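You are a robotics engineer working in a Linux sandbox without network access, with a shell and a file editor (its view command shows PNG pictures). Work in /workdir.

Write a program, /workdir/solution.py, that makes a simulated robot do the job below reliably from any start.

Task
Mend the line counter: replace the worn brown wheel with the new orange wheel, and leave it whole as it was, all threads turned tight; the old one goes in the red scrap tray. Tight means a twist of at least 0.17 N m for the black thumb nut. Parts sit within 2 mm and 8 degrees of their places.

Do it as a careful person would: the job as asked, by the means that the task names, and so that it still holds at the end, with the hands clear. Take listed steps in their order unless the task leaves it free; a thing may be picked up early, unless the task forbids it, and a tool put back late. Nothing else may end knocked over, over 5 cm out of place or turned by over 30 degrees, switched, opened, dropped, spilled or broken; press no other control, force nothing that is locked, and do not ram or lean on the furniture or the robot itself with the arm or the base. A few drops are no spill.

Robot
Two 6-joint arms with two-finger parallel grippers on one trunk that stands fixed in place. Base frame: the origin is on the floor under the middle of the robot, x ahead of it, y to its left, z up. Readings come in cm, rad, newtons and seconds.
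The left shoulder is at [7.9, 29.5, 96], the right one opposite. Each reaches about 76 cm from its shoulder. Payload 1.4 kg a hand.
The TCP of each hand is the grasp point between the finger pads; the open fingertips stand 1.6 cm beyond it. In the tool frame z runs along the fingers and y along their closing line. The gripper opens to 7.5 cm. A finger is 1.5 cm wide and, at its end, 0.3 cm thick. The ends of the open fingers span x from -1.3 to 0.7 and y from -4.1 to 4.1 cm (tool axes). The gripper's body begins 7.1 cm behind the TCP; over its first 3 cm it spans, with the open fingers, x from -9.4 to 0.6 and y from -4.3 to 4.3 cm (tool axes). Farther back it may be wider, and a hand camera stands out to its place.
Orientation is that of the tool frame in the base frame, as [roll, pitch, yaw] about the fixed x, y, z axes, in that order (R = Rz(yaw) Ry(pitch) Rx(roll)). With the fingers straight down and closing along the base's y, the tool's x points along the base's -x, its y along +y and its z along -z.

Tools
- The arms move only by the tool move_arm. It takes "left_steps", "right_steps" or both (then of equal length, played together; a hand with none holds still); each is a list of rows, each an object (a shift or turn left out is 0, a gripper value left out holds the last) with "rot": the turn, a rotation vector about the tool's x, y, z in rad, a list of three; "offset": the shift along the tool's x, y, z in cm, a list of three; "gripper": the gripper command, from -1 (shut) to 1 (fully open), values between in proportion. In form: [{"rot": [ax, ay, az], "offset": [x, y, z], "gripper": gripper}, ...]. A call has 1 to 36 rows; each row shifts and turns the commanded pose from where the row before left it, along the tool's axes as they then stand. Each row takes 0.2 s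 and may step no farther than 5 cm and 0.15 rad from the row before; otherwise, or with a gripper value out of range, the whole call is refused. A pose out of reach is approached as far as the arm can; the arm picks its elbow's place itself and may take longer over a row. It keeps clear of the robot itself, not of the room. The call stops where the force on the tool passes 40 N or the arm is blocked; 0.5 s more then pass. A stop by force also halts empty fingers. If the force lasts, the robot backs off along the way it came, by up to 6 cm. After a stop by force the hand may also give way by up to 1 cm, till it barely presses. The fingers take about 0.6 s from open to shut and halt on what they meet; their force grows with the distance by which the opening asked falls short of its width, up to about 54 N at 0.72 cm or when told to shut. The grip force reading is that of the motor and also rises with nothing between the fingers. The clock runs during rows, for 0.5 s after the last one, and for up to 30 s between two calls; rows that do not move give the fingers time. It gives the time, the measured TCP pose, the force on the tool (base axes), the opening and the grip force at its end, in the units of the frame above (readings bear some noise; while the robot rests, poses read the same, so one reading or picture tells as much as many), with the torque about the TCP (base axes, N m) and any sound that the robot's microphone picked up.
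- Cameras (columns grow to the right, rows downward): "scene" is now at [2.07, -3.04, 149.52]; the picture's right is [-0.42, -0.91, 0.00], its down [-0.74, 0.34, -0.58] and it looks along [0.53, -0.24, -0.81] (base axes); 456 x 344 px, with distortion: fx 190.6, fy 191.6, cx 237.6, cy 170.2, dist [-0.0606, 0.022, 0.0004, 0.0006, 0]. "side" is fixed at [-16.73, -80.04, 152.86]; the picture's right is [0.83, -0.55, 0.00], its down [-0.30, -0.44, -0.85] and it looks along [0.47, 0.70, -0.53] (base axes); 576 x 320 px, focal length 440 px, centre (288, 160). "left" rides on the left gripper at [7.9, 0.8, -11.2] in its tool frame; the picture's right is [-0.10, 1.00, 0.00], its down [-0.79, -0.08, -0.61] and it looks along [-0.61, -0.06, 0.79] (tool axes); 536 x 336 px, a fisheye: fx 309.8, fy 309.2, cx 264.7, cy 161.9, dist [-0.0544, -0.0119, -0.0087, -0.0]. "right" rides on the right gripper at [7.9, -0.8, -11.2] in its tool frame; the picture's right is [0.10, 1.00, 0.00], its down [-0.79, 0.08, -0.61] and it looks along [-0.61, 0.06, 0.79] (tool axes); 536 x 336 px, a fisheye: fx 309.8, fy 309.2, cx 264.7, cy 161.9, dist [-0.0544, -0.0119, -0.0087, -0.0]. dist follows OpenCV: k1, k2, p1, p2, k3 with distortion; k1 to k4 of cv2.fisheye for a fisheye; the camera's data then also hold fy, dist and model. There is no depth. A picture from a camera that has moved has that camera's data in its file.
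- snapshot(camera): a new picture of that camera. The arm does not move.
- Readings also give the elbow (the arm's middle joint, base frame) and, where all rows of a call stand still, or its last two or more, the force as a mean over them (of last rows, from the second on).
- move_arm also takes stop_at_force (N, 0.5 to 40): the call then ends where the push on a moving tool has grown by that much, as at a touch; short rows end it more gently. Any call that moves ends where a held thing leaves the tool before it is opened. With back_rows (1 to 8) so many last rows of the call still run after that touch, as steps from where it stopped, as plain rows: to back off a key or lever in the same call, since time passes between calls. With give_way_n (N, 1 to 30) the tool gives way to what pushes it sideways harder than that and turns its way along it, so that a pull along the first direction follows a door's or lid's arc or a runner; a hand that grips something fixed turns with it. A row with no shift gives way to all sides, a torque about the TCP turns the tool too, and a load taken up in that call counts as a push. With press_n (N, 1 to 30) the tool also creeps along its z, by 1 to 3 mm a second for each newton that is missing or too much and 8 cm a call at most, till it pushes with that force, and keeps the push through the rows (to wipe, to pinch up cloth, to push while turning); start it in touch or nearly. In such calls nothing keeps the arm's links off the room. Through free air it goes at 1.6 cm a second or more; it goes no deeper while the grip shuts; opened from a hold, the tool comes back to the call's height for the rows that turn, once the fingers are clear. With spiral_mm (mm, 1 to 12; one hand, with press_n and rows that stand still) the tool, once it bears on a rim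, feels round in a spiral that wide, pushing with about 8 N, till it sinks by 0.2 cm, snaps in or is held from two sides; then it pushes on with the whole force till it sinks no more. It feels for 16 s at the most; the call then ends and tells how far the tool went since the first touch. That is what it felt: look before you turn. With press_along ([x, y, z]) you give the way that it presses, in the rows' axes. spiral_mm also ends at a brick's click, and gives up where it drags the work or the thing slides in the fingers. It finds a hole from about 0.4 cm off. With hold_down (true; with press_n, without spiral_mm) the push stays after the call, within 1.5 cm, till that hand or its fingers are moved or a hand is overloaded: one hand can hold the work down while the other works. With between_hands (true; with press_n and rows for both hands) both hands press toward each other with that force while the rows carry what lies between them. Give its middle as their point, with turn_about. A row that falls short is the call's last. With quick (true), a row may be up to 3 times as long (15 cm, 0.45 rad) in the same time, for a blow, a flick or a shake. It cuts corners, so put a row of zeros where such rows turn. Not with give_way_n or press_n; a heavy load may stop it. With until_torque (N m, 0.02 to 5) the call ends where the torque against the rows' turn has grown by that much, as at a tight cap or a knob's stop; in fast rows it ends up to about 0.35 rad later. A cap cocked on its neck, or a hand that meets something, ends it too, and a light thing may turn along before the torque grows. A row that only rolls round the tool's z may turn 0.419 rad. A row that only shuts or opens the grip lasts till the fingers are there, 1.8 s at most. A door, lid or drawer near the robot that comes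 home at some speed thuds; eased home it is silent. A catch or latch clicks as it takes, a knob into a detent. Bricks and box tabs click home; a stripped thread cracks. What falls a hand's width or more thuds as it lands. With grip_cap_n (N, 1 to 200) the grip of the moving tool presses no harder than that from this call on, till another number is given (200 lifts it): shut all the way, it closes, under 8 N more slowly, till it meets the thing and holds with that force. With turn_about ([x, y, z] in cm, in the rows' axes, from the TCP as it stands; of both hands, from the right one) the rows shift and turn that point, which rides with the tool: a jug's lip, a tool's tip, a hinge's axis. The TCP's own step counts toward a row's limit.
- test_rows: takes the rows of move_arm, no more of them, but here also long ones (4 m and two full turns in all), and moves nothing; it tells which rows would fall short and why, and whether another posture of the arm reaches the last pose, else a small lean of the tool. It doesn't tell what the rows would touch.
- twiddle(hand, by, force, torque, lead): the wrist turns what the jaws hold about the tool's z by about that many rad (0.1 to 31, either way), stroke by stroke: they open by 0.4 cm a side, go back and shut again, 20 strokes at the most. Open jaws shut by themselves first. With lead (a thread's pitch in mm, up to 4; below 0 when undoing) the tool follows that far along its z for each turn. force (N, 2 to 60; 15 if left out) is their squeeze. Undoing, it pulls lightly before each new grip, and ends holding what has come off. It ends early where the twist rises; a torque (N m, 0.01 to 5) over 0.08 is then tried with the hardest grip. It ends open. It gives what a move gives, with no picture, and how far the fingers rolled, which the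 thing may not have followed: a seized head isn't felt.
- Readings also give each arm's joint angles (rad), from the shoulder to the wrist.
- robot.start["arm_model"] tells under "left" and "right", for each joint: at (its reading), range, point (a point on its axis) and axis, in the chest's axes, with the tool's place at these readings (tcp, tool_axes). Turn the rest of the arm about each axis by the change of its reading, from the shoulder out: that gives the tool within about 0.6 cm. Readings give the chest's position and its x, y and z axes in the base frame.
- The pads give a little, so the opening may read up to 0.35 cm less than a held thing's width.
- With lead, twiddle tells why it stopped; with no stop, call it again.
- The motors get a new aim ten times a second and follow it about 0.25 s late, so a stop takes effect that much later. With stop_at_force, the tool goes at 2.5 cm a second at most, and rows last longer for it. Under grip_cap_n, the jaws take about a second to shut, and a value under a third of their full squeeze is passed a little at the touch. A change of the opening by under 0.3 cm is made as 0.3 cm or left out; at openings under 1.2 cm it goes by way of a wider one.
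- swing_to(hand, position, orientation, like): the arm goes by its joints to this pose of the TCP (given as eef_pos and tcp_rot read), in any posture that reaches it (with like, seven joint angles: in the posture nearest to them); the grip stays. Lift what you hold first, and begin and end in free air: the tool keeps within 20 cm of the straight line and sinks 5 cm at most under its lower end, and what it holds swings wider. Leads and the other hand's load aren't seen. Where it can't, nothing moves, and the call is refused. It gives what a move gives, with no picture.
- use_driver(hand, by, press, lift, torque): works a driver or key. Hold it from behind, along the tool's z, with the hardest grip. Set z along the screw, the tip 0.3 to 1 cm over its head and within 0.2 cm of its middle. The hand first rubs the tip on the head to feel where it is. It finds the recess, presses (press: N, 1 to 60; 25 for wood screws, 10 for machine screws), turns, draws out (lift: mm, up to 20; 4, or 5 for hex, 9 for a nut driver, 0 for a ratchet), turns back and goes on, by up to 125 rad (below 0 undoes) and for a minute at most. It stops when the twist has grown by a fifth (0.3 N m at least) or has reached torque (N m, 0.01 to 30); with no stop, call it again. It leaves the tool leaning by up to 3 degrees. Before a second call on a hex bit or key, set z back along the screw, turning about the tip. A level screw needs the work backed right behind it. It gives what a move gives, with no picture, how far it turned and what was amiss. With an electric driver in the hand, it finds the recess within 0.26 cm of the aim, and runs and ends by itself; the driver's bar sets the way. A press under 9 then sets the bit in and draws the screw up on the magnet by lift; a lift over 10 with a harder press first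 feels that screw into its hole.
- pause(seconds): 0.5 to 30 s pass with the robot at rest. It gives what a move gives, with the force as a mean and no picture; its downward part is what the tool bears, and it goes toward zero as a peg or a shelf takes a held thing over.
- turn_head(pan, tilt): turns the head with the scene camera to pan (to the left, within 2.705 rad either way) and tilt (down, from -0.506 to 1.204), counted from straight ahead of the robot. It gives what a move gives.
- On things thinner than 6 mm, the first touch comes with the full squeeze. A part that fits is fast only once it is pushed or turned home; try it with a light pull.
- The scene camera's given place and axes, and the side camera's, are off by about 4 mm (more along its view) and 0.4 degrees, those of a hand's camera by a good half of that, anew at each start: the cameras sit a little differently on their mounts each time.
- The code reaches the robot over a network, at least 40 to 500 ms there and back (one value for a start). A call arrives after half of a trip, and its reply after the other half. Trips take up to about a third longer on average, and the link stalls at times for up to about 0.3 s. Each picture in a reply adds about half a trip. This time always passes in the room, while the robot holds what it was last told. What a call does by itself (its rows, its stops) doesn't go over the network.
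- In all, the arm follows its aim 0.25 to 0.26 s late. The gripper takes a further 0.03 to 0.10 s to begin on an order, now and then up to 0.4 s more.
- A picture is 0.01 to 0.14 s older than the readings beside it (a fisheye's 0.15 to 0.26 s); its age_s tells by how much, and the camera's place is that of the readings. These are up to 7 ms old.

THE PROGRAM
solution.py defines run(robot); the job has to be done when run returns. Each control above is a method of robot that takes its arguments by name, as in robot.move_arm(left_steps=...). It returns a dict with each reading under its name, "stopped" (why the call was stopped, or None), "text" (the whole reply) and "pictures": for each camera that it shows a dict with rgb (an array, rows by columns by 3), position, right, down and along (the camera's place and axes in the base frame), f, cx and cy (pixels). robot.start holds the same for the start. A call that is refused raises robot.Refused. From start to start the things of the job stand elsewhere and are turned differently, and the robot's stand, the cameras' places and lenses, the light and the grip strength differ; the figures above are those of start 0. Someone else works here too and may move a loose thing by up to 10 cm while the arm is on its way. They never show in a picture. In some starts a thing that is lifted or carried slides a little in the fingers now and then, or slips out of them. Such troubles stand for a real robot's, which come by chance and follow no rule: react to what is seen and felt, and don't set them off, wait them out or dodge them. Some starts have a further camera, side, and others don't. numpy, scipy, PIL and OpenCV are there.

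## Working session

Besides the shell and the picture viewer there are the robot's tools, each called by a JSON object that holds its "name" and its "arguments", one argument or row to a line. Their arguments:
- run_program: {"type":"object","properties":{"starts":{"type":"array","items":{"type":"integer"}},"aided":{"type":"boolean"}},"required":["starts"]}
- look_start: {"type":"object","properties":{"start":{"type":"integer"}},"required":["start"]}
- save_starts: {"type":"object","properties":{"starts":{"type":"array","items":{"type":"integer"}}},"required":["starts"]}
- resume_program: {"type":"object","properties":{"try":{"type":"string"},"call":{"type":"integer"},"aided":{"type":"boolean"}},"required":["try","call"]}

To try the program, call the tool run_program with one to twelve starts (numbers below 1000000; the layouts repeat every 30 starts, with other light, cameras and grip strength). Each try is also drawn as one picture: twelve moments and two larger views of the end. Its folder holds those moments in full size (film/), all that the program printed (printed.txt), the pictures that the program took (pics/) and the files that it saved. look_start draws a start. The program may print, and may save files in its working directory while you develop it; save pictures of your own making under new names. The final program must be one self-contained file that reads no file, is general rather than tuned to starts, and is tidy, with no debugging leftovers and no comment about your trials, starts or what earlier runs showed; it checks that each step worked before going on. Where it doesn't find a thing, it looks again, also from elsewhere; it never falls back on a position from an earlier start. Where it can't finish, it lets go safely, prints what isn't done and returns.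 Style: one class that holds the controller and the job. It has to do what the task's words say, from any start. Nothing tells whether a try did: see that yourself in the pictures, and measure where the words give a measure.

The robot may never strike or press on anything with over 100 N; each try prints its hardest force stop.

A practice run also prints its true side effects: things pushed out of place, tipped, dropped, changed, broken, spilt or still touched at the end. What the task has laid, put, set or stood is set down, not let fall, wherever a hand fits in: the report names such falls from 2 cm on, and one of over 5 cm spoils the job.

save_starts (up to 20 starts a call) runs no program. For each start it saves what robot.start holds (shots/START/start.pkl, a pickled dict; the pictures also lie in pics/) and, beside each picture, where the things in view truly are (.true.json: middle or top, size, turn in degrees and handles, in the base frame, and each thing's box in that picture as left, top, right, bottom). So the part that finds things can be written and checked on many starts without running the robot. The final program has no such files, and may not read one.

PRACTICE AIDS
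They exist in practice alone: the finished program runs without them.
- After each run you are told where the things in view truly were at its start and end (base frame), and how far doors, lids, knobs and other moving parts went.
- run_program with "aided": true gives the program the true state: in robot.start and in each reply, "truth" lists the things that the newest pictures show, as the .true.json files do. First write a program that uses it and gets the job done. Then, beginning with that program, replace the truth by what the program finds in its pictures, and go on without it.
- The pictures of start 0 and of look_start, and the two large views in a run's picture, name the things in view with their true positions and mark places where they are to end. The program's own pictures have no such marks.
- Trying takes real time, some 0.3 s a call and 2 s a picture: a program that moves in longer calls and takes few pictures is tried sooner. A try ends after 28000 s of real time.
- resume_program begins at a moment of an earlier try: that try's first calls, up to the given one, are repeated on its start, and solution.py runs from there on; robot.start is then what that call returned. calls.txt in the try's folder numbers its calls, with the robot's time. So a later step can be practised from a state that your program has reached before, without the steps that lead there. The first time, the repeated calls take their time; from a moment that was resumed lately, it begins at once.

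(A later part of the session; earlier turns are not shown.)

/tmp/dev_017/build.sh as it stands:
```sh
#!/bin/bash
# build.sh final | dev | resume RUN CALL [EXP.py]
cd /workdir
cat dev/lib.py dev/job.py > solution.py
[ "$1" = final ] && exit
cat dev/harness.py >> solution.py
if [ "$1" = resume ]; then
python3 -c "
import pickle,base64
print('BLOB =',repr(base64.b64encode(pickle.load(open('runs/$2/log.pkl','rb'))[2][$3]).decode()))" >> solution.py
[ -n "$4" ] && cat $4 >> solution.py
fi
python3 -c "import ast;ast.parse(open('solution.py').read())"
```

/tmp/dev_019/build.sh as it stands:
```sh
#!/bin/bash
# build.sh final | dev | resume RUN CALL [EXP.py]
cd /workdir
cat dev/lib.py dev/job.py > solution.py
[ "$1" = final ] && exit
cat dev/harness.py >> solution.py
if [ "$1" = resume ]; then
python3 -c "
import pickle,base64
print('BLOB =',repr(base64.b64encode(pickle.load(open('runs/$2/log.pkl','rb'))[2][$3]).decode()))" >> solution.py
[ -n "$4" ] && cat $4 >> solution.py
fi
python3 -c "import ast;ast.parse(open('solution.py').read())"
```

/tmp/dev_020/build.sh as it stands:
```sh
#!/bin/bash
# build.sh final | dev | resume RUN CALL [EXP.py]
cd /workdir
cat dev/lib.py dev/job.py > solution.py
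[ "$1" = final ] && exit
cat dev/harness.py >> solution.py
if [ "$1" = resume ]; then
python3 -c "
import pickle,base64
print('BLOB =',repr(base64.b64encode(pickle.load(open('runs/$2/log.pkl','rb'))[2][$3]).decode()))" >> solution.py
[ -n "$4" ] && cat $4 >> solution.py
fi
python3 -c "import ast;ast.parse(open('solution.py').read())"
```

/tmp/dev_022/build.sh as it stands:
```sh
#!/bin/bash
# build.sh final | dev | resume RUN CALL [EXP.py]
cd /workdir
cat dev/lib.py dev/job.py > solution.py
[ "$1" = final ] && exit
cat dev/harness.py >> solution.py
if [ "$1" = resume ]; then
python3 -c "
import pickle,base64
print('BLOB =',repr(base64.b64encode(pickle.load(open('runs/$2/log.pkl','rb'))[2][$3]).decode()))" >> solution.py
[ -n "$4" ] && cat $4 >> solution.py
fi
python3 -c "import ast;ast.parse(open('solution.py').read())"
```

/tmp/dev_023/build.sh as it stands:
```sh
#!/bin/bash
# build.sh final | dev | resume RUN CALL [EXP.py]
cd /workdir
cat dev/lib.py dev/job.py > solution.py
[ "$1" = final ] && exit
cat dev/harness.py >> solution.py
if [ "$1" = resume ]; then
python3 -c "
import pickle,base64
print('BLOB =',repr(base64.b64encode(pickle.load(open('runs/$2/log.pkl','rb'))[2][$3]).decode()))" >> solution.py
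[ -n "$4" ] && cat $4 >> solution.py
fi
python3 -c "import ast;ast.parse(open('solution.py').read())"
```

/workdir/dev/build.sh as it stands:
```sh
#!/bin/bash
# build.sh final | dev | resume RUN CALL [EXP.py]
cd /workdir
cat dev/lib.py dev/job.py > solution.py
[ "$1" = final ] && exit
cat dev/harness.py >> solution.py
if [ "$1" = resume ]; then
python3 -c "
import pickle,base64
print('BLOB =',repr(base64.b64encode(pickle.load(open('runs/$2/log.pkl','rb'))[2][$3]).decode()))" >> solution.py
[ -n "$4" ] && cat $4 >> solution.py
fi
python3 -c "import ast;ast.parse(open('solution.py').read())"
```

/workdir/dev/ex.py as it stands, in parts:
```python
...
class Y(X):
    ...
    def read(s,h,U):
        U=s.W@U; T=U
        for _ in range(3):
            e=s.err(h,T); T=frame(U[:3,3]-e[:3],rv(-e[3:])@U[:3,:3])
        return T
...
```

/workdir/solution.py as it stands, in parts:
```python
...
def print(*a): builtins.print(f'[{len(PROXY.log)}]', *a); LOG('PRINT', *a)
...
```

```bash
cd /workdir; sed -n 481,994p dev/job.py
```

```text
    def view(self, point, turn):
        """Looks at a point on the table from above with whichever hand gets there; None if none does."""
        arms = [self.arm] if self.load else sorted(self.arms, key=lambda arm: arm is not self.arm)
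        for arm, yaw, tilt in product(arms, turn + np.array([0, 0.4, -0.4]), TILTS):
            pose = level((*point, 0), yaw) @ frame((-1 - 13 * np.tan(tilt), 0, 0)) @ pinch(13, tilt)
            if self.margin(arm, pose) > 0.15 and self.clearance(pose, 7.5) > 2:
                self.use(arm)
                self.travel(pose, gap=None if self.load else 7.5)
                return self.look()

    def seek(self, name):
        """Searches the table for a thing, from its last place outward and then from other sides."""
        last = self.where[name][:2, 3] if name in self.where else np.zeros(2)
        points = sorted(product((-16, -6, 7), (-26, -13, 0, 13, 24)), key=lambda point: norm(point - last))
        for turn in 0, 0.8, -0.8:
            for point in [last] + points[:5 if turn else None]:
                pic = self.view(point, turn)
                if pic and self.spot(pic, name):
                    return
        raise RuntimeError(f'the {name} is not to be found')

    def on_seat(self, pic, name):
        """Whether a part that was last near its axle or stud sits on it. A nut may sit anywhere along its thread."""
        seat, last = PARTS[name].seat, self.where.get(name)
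        if name == 'tray' or last is None or norm((last[:3, 3] - seat)[:2]) > 3:
            return False
        for height in np.linspace(seat[2], THREAD_START, 3) if 'nut' in name else seat[2:]:
            guess = frame((*seat[:2], height))
            found = self.sight(pic, name, guess, (0.03, 0.03, 0.2, 0.01, 0.01, 0.01))
            if found.good > 0.6 and found.count > 15 and norm((found.pose - guess)[:3, 3]) < 0.18:
                self.where[name] = guess
                self.seated.add(name)
                return True
        return False

    @staticmethod
    def footprint(name, pose, border=0.0):
        """The cells that a thing covers at this pose, with a border round it."""
        local = apply(inv(pose), np.dstack([GRID, 0 * GRID[..., 0]]))[..., :2]
        half = {'stand': (5.6, 7.5), 'tray': (6, 5), 'bridge': (0, 5.5)}.get(name, (0, 0))
        radius = 0.1 if name in ('stand', 'tray') else PARTS[name].radius
        return norm(np.maximum(np.abs(local) - half, 0), axis=-1) < radius + border

    def parking(self, name):
        """Level poses on the free table for a part, the best first: roomy, near the counter and on the robot's side."""
        free = self.free.copy()
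        for other, pose in (*self.where.items(), *self.spots.items()):
            if other != name:
                free &= ~self.footprint(other, pose)
        room = cv2.distanceTransform(free.astype(np.uint8), cv2.DIST_L2, 5) * CELL
        if name == 'bridge':
            room = cv2.erode(room, np.ones((1, round(11 / CELL))))
        room -= PARTS[name].radius
        away, beyond = norm((GRID - (-8, 0)) * (1, 0.8), axis=-1), np.maximum(GRID[..., 0] + 3, 0)
        score = np.minimum(room, 3) - 0.1 * away - 0.15 * beyond
        order = np.argsort(-score[room > 1])
        return (frame((*point, 0)) for point in GRID[room > 1][order[::4]])

    # ------------------------------------------------------------ taking and putting

    def reserve(self, name):
        """Chooses the place where a part is to wait."""
        for spot in self.parking(name):
            poses = [spot @ pinch(height, TILTS[0]) for height in (0, 9)]
            if max(self.margin(arm, *poses) for arm in self.arms) > 0.25:
                self.spots[name] = spot
                return
        raise RuntimeError(f'there is no room on the table for the {name}')

    def target(self, name, goal):
        if goal == 'table' and name not in self.spots:
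            self.reserve(name)
        if goal == 'tray':
            return frame((*self.where['tray'][:2, 3], TRAY_FLOOR))
        return self.spots[name] if goal == 'table' else frame(PARTS[name].seat)

    def rate_yaws(self, arm, name, point, grasp, gap, yaws):
        """Cost and yaw of each of these ways for the hand to stand at a part, if it can."""
        options = []
        for yaw in yaws:
            pose = level(point, yaw) @ grasp
            margin = self.margin(arm, pose, raised(pose, max(2, 10 - point[2])))
            if margin >= 0.12:
                room = self.clearance(pose @ frame((0, 0, -1.2)), gap, without=name)
                cost = abs(yaw) + 15 * max(0, 0.35 - margin) + 3 * max(0, 1.2 - room) + 20 * (room < 0.2)
                options.append((cost, yaw))
        return options

    def span(self, arm, name, grasp):
        """The widest turn that the hand can make about a nut's stud."""
        def within(yaw):
            poses = (self.counter @ level(seat + (0, 0, up), yaw) @ grasp @ correction for up in (0, 3))
            postures = (solve(arm, pose, start) for pose in poses)
            return all(room > 0.14 and joints[2] > 0.9 * ELBOW for joints, room in postures)

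        seat, yaws = PARTS[name].seat, np.linspace(0, 1.75, 11)
        read = self.to_read(arm, frame(seat) @ grasp)
        correction, start = inv(self.counter @ frame(seat) @ grasp) @ read, solve(arm, read, arm.home)[0]
        return [max(takewhile(within, way * yaws), key=abs, default=0) for way in (-1, 1)]

    def draft(self, arm, name, goal, tilt, turn):
        """The start of a plan; turn is the hand's yaw against the part, lie the part's pose when it is let go."""
        width = 2.8 if name == 'bridge' and abs(np.sin(turn)) > 0.5 else 2 * PARTS[name].radius
        return SimpleNamespace(arm=arm, goal=goal, tilt=tilt, turn=turn, grasp=pinch(PARTS[name].hold, tilt),
                               width=width - 0.05, gap=width + 1.5, lie=np.eye(4), trim=np.zeros(3))

    def plan(self, name, goal):
        """Chooses the hand, its lean and its yaw at both ends for moving a part."""
        start, end, plans = self.where[name], self.target(name, goal), []
        if tipped(start):
            return self.plan_righting(name)
        keep = 3 * (name in ('gear', 'spacer'))  # these are best put back as they were turned
        for tilt, arm, turn in product(TILTS, self.arms, np.arange(4) * np.pi / 2 if name == 'bridge' else (0,)):
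            extra = 3 * abs(tilt - TILTS[0]) + 0.5 * (arm is not self.arm) + self.tried.count((arm.side, tilt))
            if any(plan.cost < extra + 0.2 for plan in plans):
                continue
            plan = self.draft(arm, name, goal, tilt, turn)
            first, last = ([wrap(yaw_of(pose) + turn)] if name == 'bridge' else YAWS for pose in (start, end))
            takes = self.rate_yaws(arm, name, start[:3, 3], plan.grasp, plan.gap, first)
            puts = takes and self.rate_yaws(arm, name, end[:3, 3], plan.grasp, plan.gap, last)
            if not puts:
                continue
            plan.cost, plan.yaw, plan.end_yaw = min((take + put + extra + keep * abs(yaw - end_yaw), yaw, end_yaw)
                                                    for (take, yaw), (put, end_yaw) in product(takes, puts))
            if 'nut' in name and (name in self.seated or goal == 'seat'):
                plan.span = self.span(arm, name, plan.grasp)
                plan.cost += 1.5 * (3.5 - np.ptp(plan.span)) + 50 * (np.ptp(plan.span) < 1)
            plans.append(plan)
        return min((plan for plan in plans if plan.cost < 50), key=lambda plan: plan.cost, default=None)

    def plan_righting(self, name):
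        """A tipped part is taken along the axis that it has tipped about. On the way to the table the hand
        changes its lean by enough for the part to fall flat when it is let go."""
        start, end, plans = self.where[name], self.target(name, 'table'), []
        heading = np.arctan2(start[1, 2], start[0, 2]) - yaw_of(start)
        if name == 'bridge':
            heading = np.round(heading / (np.pi / 2)) * np.pi / 2
        held_at = apply(start, (0, 0, 2.0 if name == 'bridge' else PARTS[name].height / 2))
        for arm, turn, tilt, end_tilt in product(self.arms, wrap(heading + np.array([0, np.pi])), LEANS, LEANS):
            plan = self.draft(arm, name, 'table', tilt, turn)
            plan.yaw = wrap(yaw_of(start) + turn)
            take = level(held_at, plan.yaw) @ pinch(0, tilt)
            lie = pinch(0, end_tilt) @ inv(take) @ start
            left = np.arccos(min(lie[2, 2], 1))
            if left > 0.75 * np.arccos(start[2, 2]):
                continue
            height = -self.underside(name, lie)
            plan.grasp, plan.lie = inv(level(start[:3, 3], plan.yaw)) @ take, level((0, 0, height), turn) @ lie
            takes = self.rate_yaws(arm, name, start[:3, 3], plan.grasp, plan.gap, [plan.yaw])
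            puts = takes and self.rate_yaws(arm, name, end[:3, 3], pinch(height, end_tilt), plan.gap,
                                            [turn] if name == 'bridge' else YAWS[:5])
            if puts:
                plan.cost, plan.end_yaw = min(puts)
                plan.cost += takes[0][0] + 20 * left ** 2 + self.tried.count((arm.side, tilt))
                plans.append(plan)
        return min(plans, key=lambda plan: plan.cost, default=None)

    def approach(self, name, goal):
        """Brings the open hand over a part, following it if it has moved, and gives the plan for moving it."""
        for _ in range(4):
            if name not in self.where:
                self.seek(name)
            plan, expected = self.plan(name, goal) or self.plan(name, 'table'), self.where[name]
            if not plan:
                raise RuntimeError(f'the {name} is out of reach')
            self.use(plan.arm)
            point = expected[:3, 3]
            self.travel(level((*point[:2], max(point[2] + 3.5, LOWEST)), plan.yaw) @ plan.grasp, plan.gap)
            pic = self.look()
            if name in self.seated:
                return plan
            if not self.spot(pic, name):
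                self.seek(name)
                continue
            turned = wrap(yaw_of(self.where[name]) - yaw_of(expected)) * (name == 'bridge')
            moved = norm((self.where[name] - expected)[:3, 3]) > 1.5 or tipped(inv(expected) @ self.where[name])
            if not moved and abs(turned) < 0.3 and name not in self.seated:
                plan.yaw += turned
                return plan
        raise InterruptedError(f'the {name} does not stay where it was seen')

    def pick(self, name, plan):
        """Takes a part, and measures how it then sits in the fingers."""
        point = self.where[name][:3, 3]
        lean = inv(level(point, yaw_of(self.where[name]))) @ self.where[name]
        self.close_in(level(point, plan.yaw) @ plan.grasp)
        self.play([], rest=3, gap=0, grip_cap_n=200)
        if not self.grips(plan.width):
            raise InterruptedError(f'the fingers missed the {name}')
        tool = self.true()
        if name not in self.seated:
            point = point - tool[:3, 1] * ((point - tool[:3, 3]) @ tool[:3, 1])
        self.seated.discard(name)
        self.take(name, plan, inv(level(point, yaw_of(tool) - plan.turn) @ lean) @ tool)
        pic = self.look()
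        guess = level((*self.where[name][:2, 3], point[2]), yaw_of(self.where[name])) @ lean
        self.measure_load(pic, guess, (0.3, 0.3, 0.08, 0.008, 0.008, 0.03))

    def take(self, name, plan, grasp):
        self.load = SimpleNamespace(name=name, width=self.felt('finger_gap'), grasp=grasp, gap=plan.gap, lie=plan.lie)

    def measure_load(self, pic, guess, spread, reach=0):
        found = self.sight(pic, self.load.name, guess, spread, reach)
        if found.good > 0.55 and found.count > 20:
            self.hold_at(pic, found.pose)

    def check_load(self):
        """Takes a look, and measures the part in hand anew if it has slid in the fingers. Gives the picture."""
        pic, name = self.look(), self.load.name
        expected, slides = self.where[name], np.arange(0, PARTS[name].height - PARTS[name].hold + 0.3, 0.45)
        fits = [self.sight(pic, name, raised(expected, -slide), (0.15, 0.05, 0.3, 0.01, 0.05, 0.01), reach=8)
                for slide in slides]
        found = max(fits, key=lambda found: found.good * (found.count > 20) + 0.05 * (found is fits[0]))
        shift = norm(np.subtract(*project(pic, apply(pic.pose, [found.pose[:3, 3], expected[:3, 3]]))))
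        if found.good > 0.6 and found.count > 20 and shift > 2.5:
            self.hold_at(pic, found.pose)
        return pic

    def hold_at(self, pic, pose):
        self.load.grasp, self.where[self.load.name] = inv(pose) @ inv(pic.pose) @ pic.tool, pose

    def load_height(self):
        return self.lowest(self.true())

    def unload(self, height=None):
        """Notes that the part is out of the fingers and lies under them; gives its name."""
        name, pose, self.load = self.load.name, self.true() @ inv(self.load.grasp), None
        if height is None:
            height = self.ground(pose[:, 3], name)
        self.where[name] = level((*pose[:2, 3], height), yaw_of(pose))
        return name

    def release(self, height):
        """Lets go of the part, which rests at this height, and lifts the hand off it."""
        gap = self.load.gap
        self.unload(height)
        self.relax()
        self.play([], rest=3, gap=gap)
        self.glide(raised(self.true(), 4), step=1.5, rest=3)

    def set_down(self, goal, yaw):
        """Lays the part in hand on the table or in the tray, after a look at the place."""
        name, lie = self.load.name, self.load.lie
        for _ in range(5):
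            point = self.target(name, goal)[:3, 3]
            self.travel(level(point + (0, 0, LOWEST + 1.5 * (goal == 'tray')), yaw) @ lie @ self.load.grasp)
            pic = self.check_load()
            if goal == 'tray':
                if not self.spot(pic, 'tray'):
                    self.seek('tray')
                elif norm(self.where['tray'][:2, 3] - point[:2]) < 2:
                    point = self.target(name, goal)[:3, 3]
                    break
            else:
                view = self.top_view(pic, 0.5, self.scene(pic))
                taken = (view > 0) & (view != COLOURS.index('brown'))
                if taken[self.footprint(name, frame(point), 0.8)].mean() < 0.12:
                    break
                self.free &= ~(taken & (norm(GRID - point[:2], axis=-1) < 10))
                del self.spots[name]
        else:
            raise InterruptedError(f'found no clear place for the {name}')
        pose = level(point, yaw) @ lie @ self.load.grasp
        self.glide(raised(pose, 1.2), step=1.5, rest=0)
        self.glide(raised(pose, -0.5), step=0.3)
        if self.load_height() > point[2] + lie[2, 3] + 0.6:
            raise InterruptedError(f'the {name} came down on something')
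        self.release(point[2])

    def thread_on(self, yaw):
        """Lowers the part in hand over its axle or studs; if it lands beside them, lifts, looks and tries again."""
        spec, drifts = PARTS[self.load.name], []
        depth = 0.15 if 'nut' in self.load.name else 0.55

        def over(offset, height):
            return level((*(spec.seat[:2] + offset), spec.pin + height), yaw) @ self.load.grasp

        self.travel(over(0, 2.1))
        self.check_load()
        for peck in PECKS:
            offset = peck - np.mean(drifts or [(0, 0)], axis=0)
            self.settle(over(offset, 0.9))
            self.check_load()
            self.settle(over(offset, 0.9))
            self.descend(over(offset, 0), (0.5, 0.2))
            drifts.append((self.true() @ inv(self.load.grasp))[:2, 3] - spec.seat[:2] - offset)
            self.glide(over(offset, -0.6), step=0.17)
            if spec.pin - depth < self.load_height() < spec.pin - 0.11:  # caught in the mouth of its bore
                self.glide(*(over(way, -1.0) for way in WIGGLE), step=0.2)
            if self.load_height() < spec.pin - depth:
                return
            pic = self.look()
            landed = self.where[self.load.name]
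            on_top = raised(landed, spec.pin - 0.05 - landed[2, 3])
            self.measure_load(pic, on_top, (0.3, 0.3, 0.1, 0.02, 0.02, 0.03), reach=8)
        raise InterruptedError(f'the {self.load.name} does not go on')

    def seat(self, yaw):
        """Puts the part in hand on its axle or studs and takes it all the way down."""
        name, seat = self.load.name, PARTS[self.load.name].seat
        self.thread_on(yaw)
        for _ in range(6):
            height = self.load_height()
            push = 0.4 if height > seat[2] + 0.8 else 1.0
            self.glide(level((*seat[:2], max(height - 2, seat[2] - push)), yaw) @ self.load.grasp, step=0.35)
            if self.load_height() < seat[2] + 0.2:
                break
        else:
            raise InterruptedError(f'the {name} sticks above its place')
        self.release(seat[2])

    # ------------------------------------------------------------ the nuts

    def stroke(self, point, grasp, first, last, lift=(0, 0)):
        """Turns the hand about a stud; lift lists the heights that it passes through on the way."""
        parts = np.linspace(0, 1, int(abs(last - first) / 0.33) + 2)[1:]
        heights = np.interp(parts, np.linspace(0, 1, len(lift)), lift)
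        yaws = first + (last - first) * parts
        poses = (level(point + (0, 0, height), yaw) @ grasp for yaw, height in zip(yaws, heights))
        self.follow([self.to_read(self.arm, pose) for pose in poses], quick=True)

    def reach_nut(self, name, plan, yaw):
        """Looks at a nut from both ends of the stroke and brings the open fingers down round it at this end."""
        point = self.where[name][:3, 3]
        for end in sum(plan.span) - yaw, yaw:
            self.glide(level(point + (0, 0, 3), end) @ plan.grasp, rest=3, gap=plan.gap)
            self.look()
        self.close_in(level(point, yaw) @ plan.grasp)

    def grip_nut(self, name, plan, yaw, force):
        self.play([], rest=2 if force > 100 else 6, gap=0, grip_cap_n=force)
        if not self.grips(plan.width):
            raise InterruptedError(f'the fingers missed the {name}')
        self.take(name, plan, inv(level(self.where[name][:3, 3], yaw)) @ self.true())

    def swing_back(self, name, plan, first, last):
        """Lets go of a nut that has been turned from last to first, and returns for the next stroke."""
        point, self.load = self.where[name][:3, 3], None
        point[2] = np.clip(point[2] + PITCH * (first - last) / (2 * np.pi), PARTS[name].seat[2], THREAD_START)
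        self.play([], rest=1, gap=plan.gap)
        self.stroke(point + plan.trim, plan.grasp, first, last, lift=(0, 0.9, 0.9, 0.9, 0))
        pose = level(point, last) @ plan.grasp
        plan.trim = np.clip(plan.trim + 0.6 * self.way_to(pose), -0.6, 0.6)
        if not self.arrived(pose):
            self.close_in(pose)

    def comes_off(self, name, yaw):
        """Whether the nut in hand follows a light pull, or a firmer one if the first leaves it in doubt."""
        point = self.where[name][:3, 3]
        for pull in 1.2, 2.0:
            self.glide(level(point + (0, 0, pull), yaw) @ self.load.grasp, step=0.3)
            rise = self.load_height() - point[2]
            if not 0.3 < rise < 0.9:
                break
        self.relax()
        (self.seated.discard if rise > 0.8 else self.seated.add)(name)
        return name not in self.seated

    def unscrew(self, name, plan):
        """Turns a nut off stroke by stroke, pulling lightly, and ends holding it."""
        low, high = plan.span
        self.reach_nut(name, plan, low)
        for _ in range(int(MOST_TURNS * 2 * np.pi / (high - low))):
            point = self.where[name][:3, 3]
            self.grip_nut(name, plan, low, 200)
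            self.stroke(point, self.load.grasp, low, high, lift=(0, 0.2, 0.8))
            self.relax()
            if self.load_height() > point[2] + 0.25 and self.comes_off(name, high):
                clear = (level(point + (0, 0, 2), yaw) @ self.load.grasp for yaw in (high, plan.yaw))
                return self.glide(*clear, step=1.0, rest=0)
            self.swing_back(name, plan, high, low)
        raise InterruptedError(f'the {name} does not come off')

    def start_thread(self, name, plan):
        """Turns the nut in hand onto its stud till it withstands a light pull."""
        (low, high), seat = plan.span, PARTS[name].seat
        for attempt in range(4):
            yaw = high
            if name not in self.seated:
                yaw = min(high, max(plan.end_yaw, low + 1.5 + 0.5 * attempt))
                self.thread_on(yaw)
                self.where[name] = frame((*seat[:2], THREAD_START))
            self.stroke(self.where[name][:3, 3] - (0, 0, 0.3), self.load.grasp, yaw, low)
            if not self.comes_off(name, low):
                return self.swing_back(name, plan, low, high)
        raise InterruptedError(f'the {name} does not take the thread')

    def screw_on(self, name, plan):
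        """Turns a nut down till it is tight, the last of the way in short steps, reading the twist after each."""
        (low, high), seat, force, snug = plan.span, PARTS[name].seat, NUT_GRIP, False
        if not self.load:
            self.reach_nut(name, plan, high)
            if self.where[name][2, 3] > THREAD_START - PITCH:
                self.grip_nut(name, plan, high, force)
        if self.load:
            self.start_thread(name, plan)
        for _ in range(int(MOST_TURNS * 2 * np.pi / (high - low))):
            point, twists = self.where[name][:3, 3], [0]
            snug = snug or point[2] < seat[2] + PITCH * (high - low + 0.8) / (2 * np.pi)
            yaws = np.linspace(high, low, 2 + int((high - low) / 0.22) * snug)
            self.grip_nut(name, plan, high, force)
            for first, last in zip(yaws, yaws[1:]):
                self.stroke(point, self.load.grasp, first, last)
                twists.append(self.felt('moment')[2])
                if snug and twists[-1] > TIGHT:
                    self.release(seat[2])
                    return self.glide(level(seat + (0, 0, 4)) @ plan.grasp, rest=3)
                if min(twists[-4:]) > TIGHT / 2:  # the fingers slip
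                    force += 8
                    break
            snug = snug or twists[-1] > TIGHT / 2
            self.relax()
            self.swing_back(name, plan, last, high)
        raise InterruptedError(f'the {name} does not get tight')

    # ------------------------------------------------------------ the job

    def move(self, name, goal):
        """One try at taking a part to its goal. Where no hand reaches both places, the part ends on the table."""
        plan, threaded = self.approach(name, goal), 'nut' in name
        if self.finished(name, goal):
            return
        self.tried.append((plan.arm.side, plan.tilt))
        if not threaded or name not in self.seated:
            self.pick(name, plan)
        elif plan.goal != 'seat':
            self.unscrew(name, plan)
        if plan.goal != 'seat':
            self.set_down(plan.goal, plan.end_yaw - plan.turn)
        elif threaded:
            self.screw_on(name, plan)
        else:
            self.seat(plan.end_yaw - plan.turn)
        self.seated.discard(name)
        if not self.spot(self.look(), name):
            raise InterruptedError(f'the {name} is not seen at its place')

    def place_of(self, name):
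        point = self.where[name][:3, 3]
        if name in self.seated:
            return 'seat' if point[2] < PARTS[name].seat[2] + 0.15 else 'stud'
        if 'tray' in self.where and (np.abs(apply(inv(self.where['tray']), point)) < (4, 3, 1)).all():
            return 'tray'
        return 'table' if point[2] < 0.3 else 'counter'

    def finished(self, name, goal):
        """Whether a look is enough to tell that a step is done: a nut has to be felt tight."""
        return goal != 'table' and 'nut' not in name and self.place_of(name) == goal

    def let_go(self):
        """Leaves the hand empty and clear of what it held."""
        if self.load and self.load.name in self.seated:
            self.release(self.where[self.load.name][2, 3])
        elif self.load:
            self.play([], rest=2)
            self.check_load()
            self.set_down('table', 0.0)
        elif self.arm:
            self.play([], rest=2, gap=min(self.felt('finger_gap') + 1.5, 7.5))
            self.glide(raised(self.true(), 3), step=1.5)

    def step(self, name, goal):
        """Brings a part to its goal. After a failed try it frees the hand and finds out where the part has got to."""
        failed, self.tried = False, []
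        if goal == 'tray' and 'tray' not in self.where:
            self.seek('tray')
        for _ in range(10):
            try:
                if failed:
                    self.let_go()
                    self.seated.discard(name)
                    self.seek(name)
                    self.spot(self.look(), 'tray')  # what falls may push it aside
                if not (failed and self.finished(name, goal)):
                    self.move(name, goal)
                failed = False
                if self.place_of(name) == goal:
                    return
            except InterruptedError as trouble:
                print(f'Trying again: {trouble}.')
                failed = True
        raise RuntimeError(f'the {name} could not be brought to the {goal}')

    def abandon(self):
        """Empties the hand in any case: what can't be laid on the free table is lowered where it is."""
        with suppress(*self.troubles):
            self.let_go()
        with suppress(*self.troubles):
            if self.load:
                self.glide(raised(self.true(), -self.load_height()), step=0.3, stop_at_force=10)
        with suppress(*self.troubles):
            if self.load:
                self.release(self.load_height())

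    def mend(self):
        todo = list(STEPS)
        try:
            self.survey()
            for name in 'bridge', 'gear', 'spacer', 'left nut', 'right nut':
                self.reserve(name)
            while todo:
                self.step(*todo[0])
                del todo[0]
            print('Done: the new wheel is in, both nuts are tight and the old wheel lies in the tray.')
        except self.troubles as trouble:
            print(f'Giving up: {trouble}. Not done:', ', '.join(f'{name} to the {goal}' for name, goal in todo))
            self.abandon()
        with suppress(*self.troubles):
            self.retire()


def run(robot):
    Mender(robot).mend()
```

```bash
cd /workdir; dev/build.sh final; mkdir -p /workdir/backup; cp runs/026_start100/solution.py backup/solution_026.py; cp solution.py backup/solution_033.py; python3 - <<'E'
import ast,re
src=open('solution.py').read()
t=ast.parse(src)
names=set()
for n in ast.walk(t):
    if isinstance(n,(ast.FunctionDef,ast.ClassDef)): names.add(n.name)
    if isinstance(n,(ast.Import,ast.ImportFrom)):
        for a in n.names: names.add(a.asname or a.name)
for n in t.body:
    if isinstance(n,ast.Assign):
        for x in ast.walk(n.targets[0]):
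            if isinstance(x,ast.Name): names.add(x.id)
print([n for n in sorted(names) if len(re.findall(r'\b'+n+r'\b',src))<2])
print(max(map(len,src.splitlines())), len(src.splitlines()))
print(re.findall(r'open\(|pickle|truth|imwrite|\.save',src))
E
python3 -m pyflakes solution.py 2>&1 | head
```

```text
['__init__', 'run']
120 1377
[]
python3.13: No module named pyflakes
```

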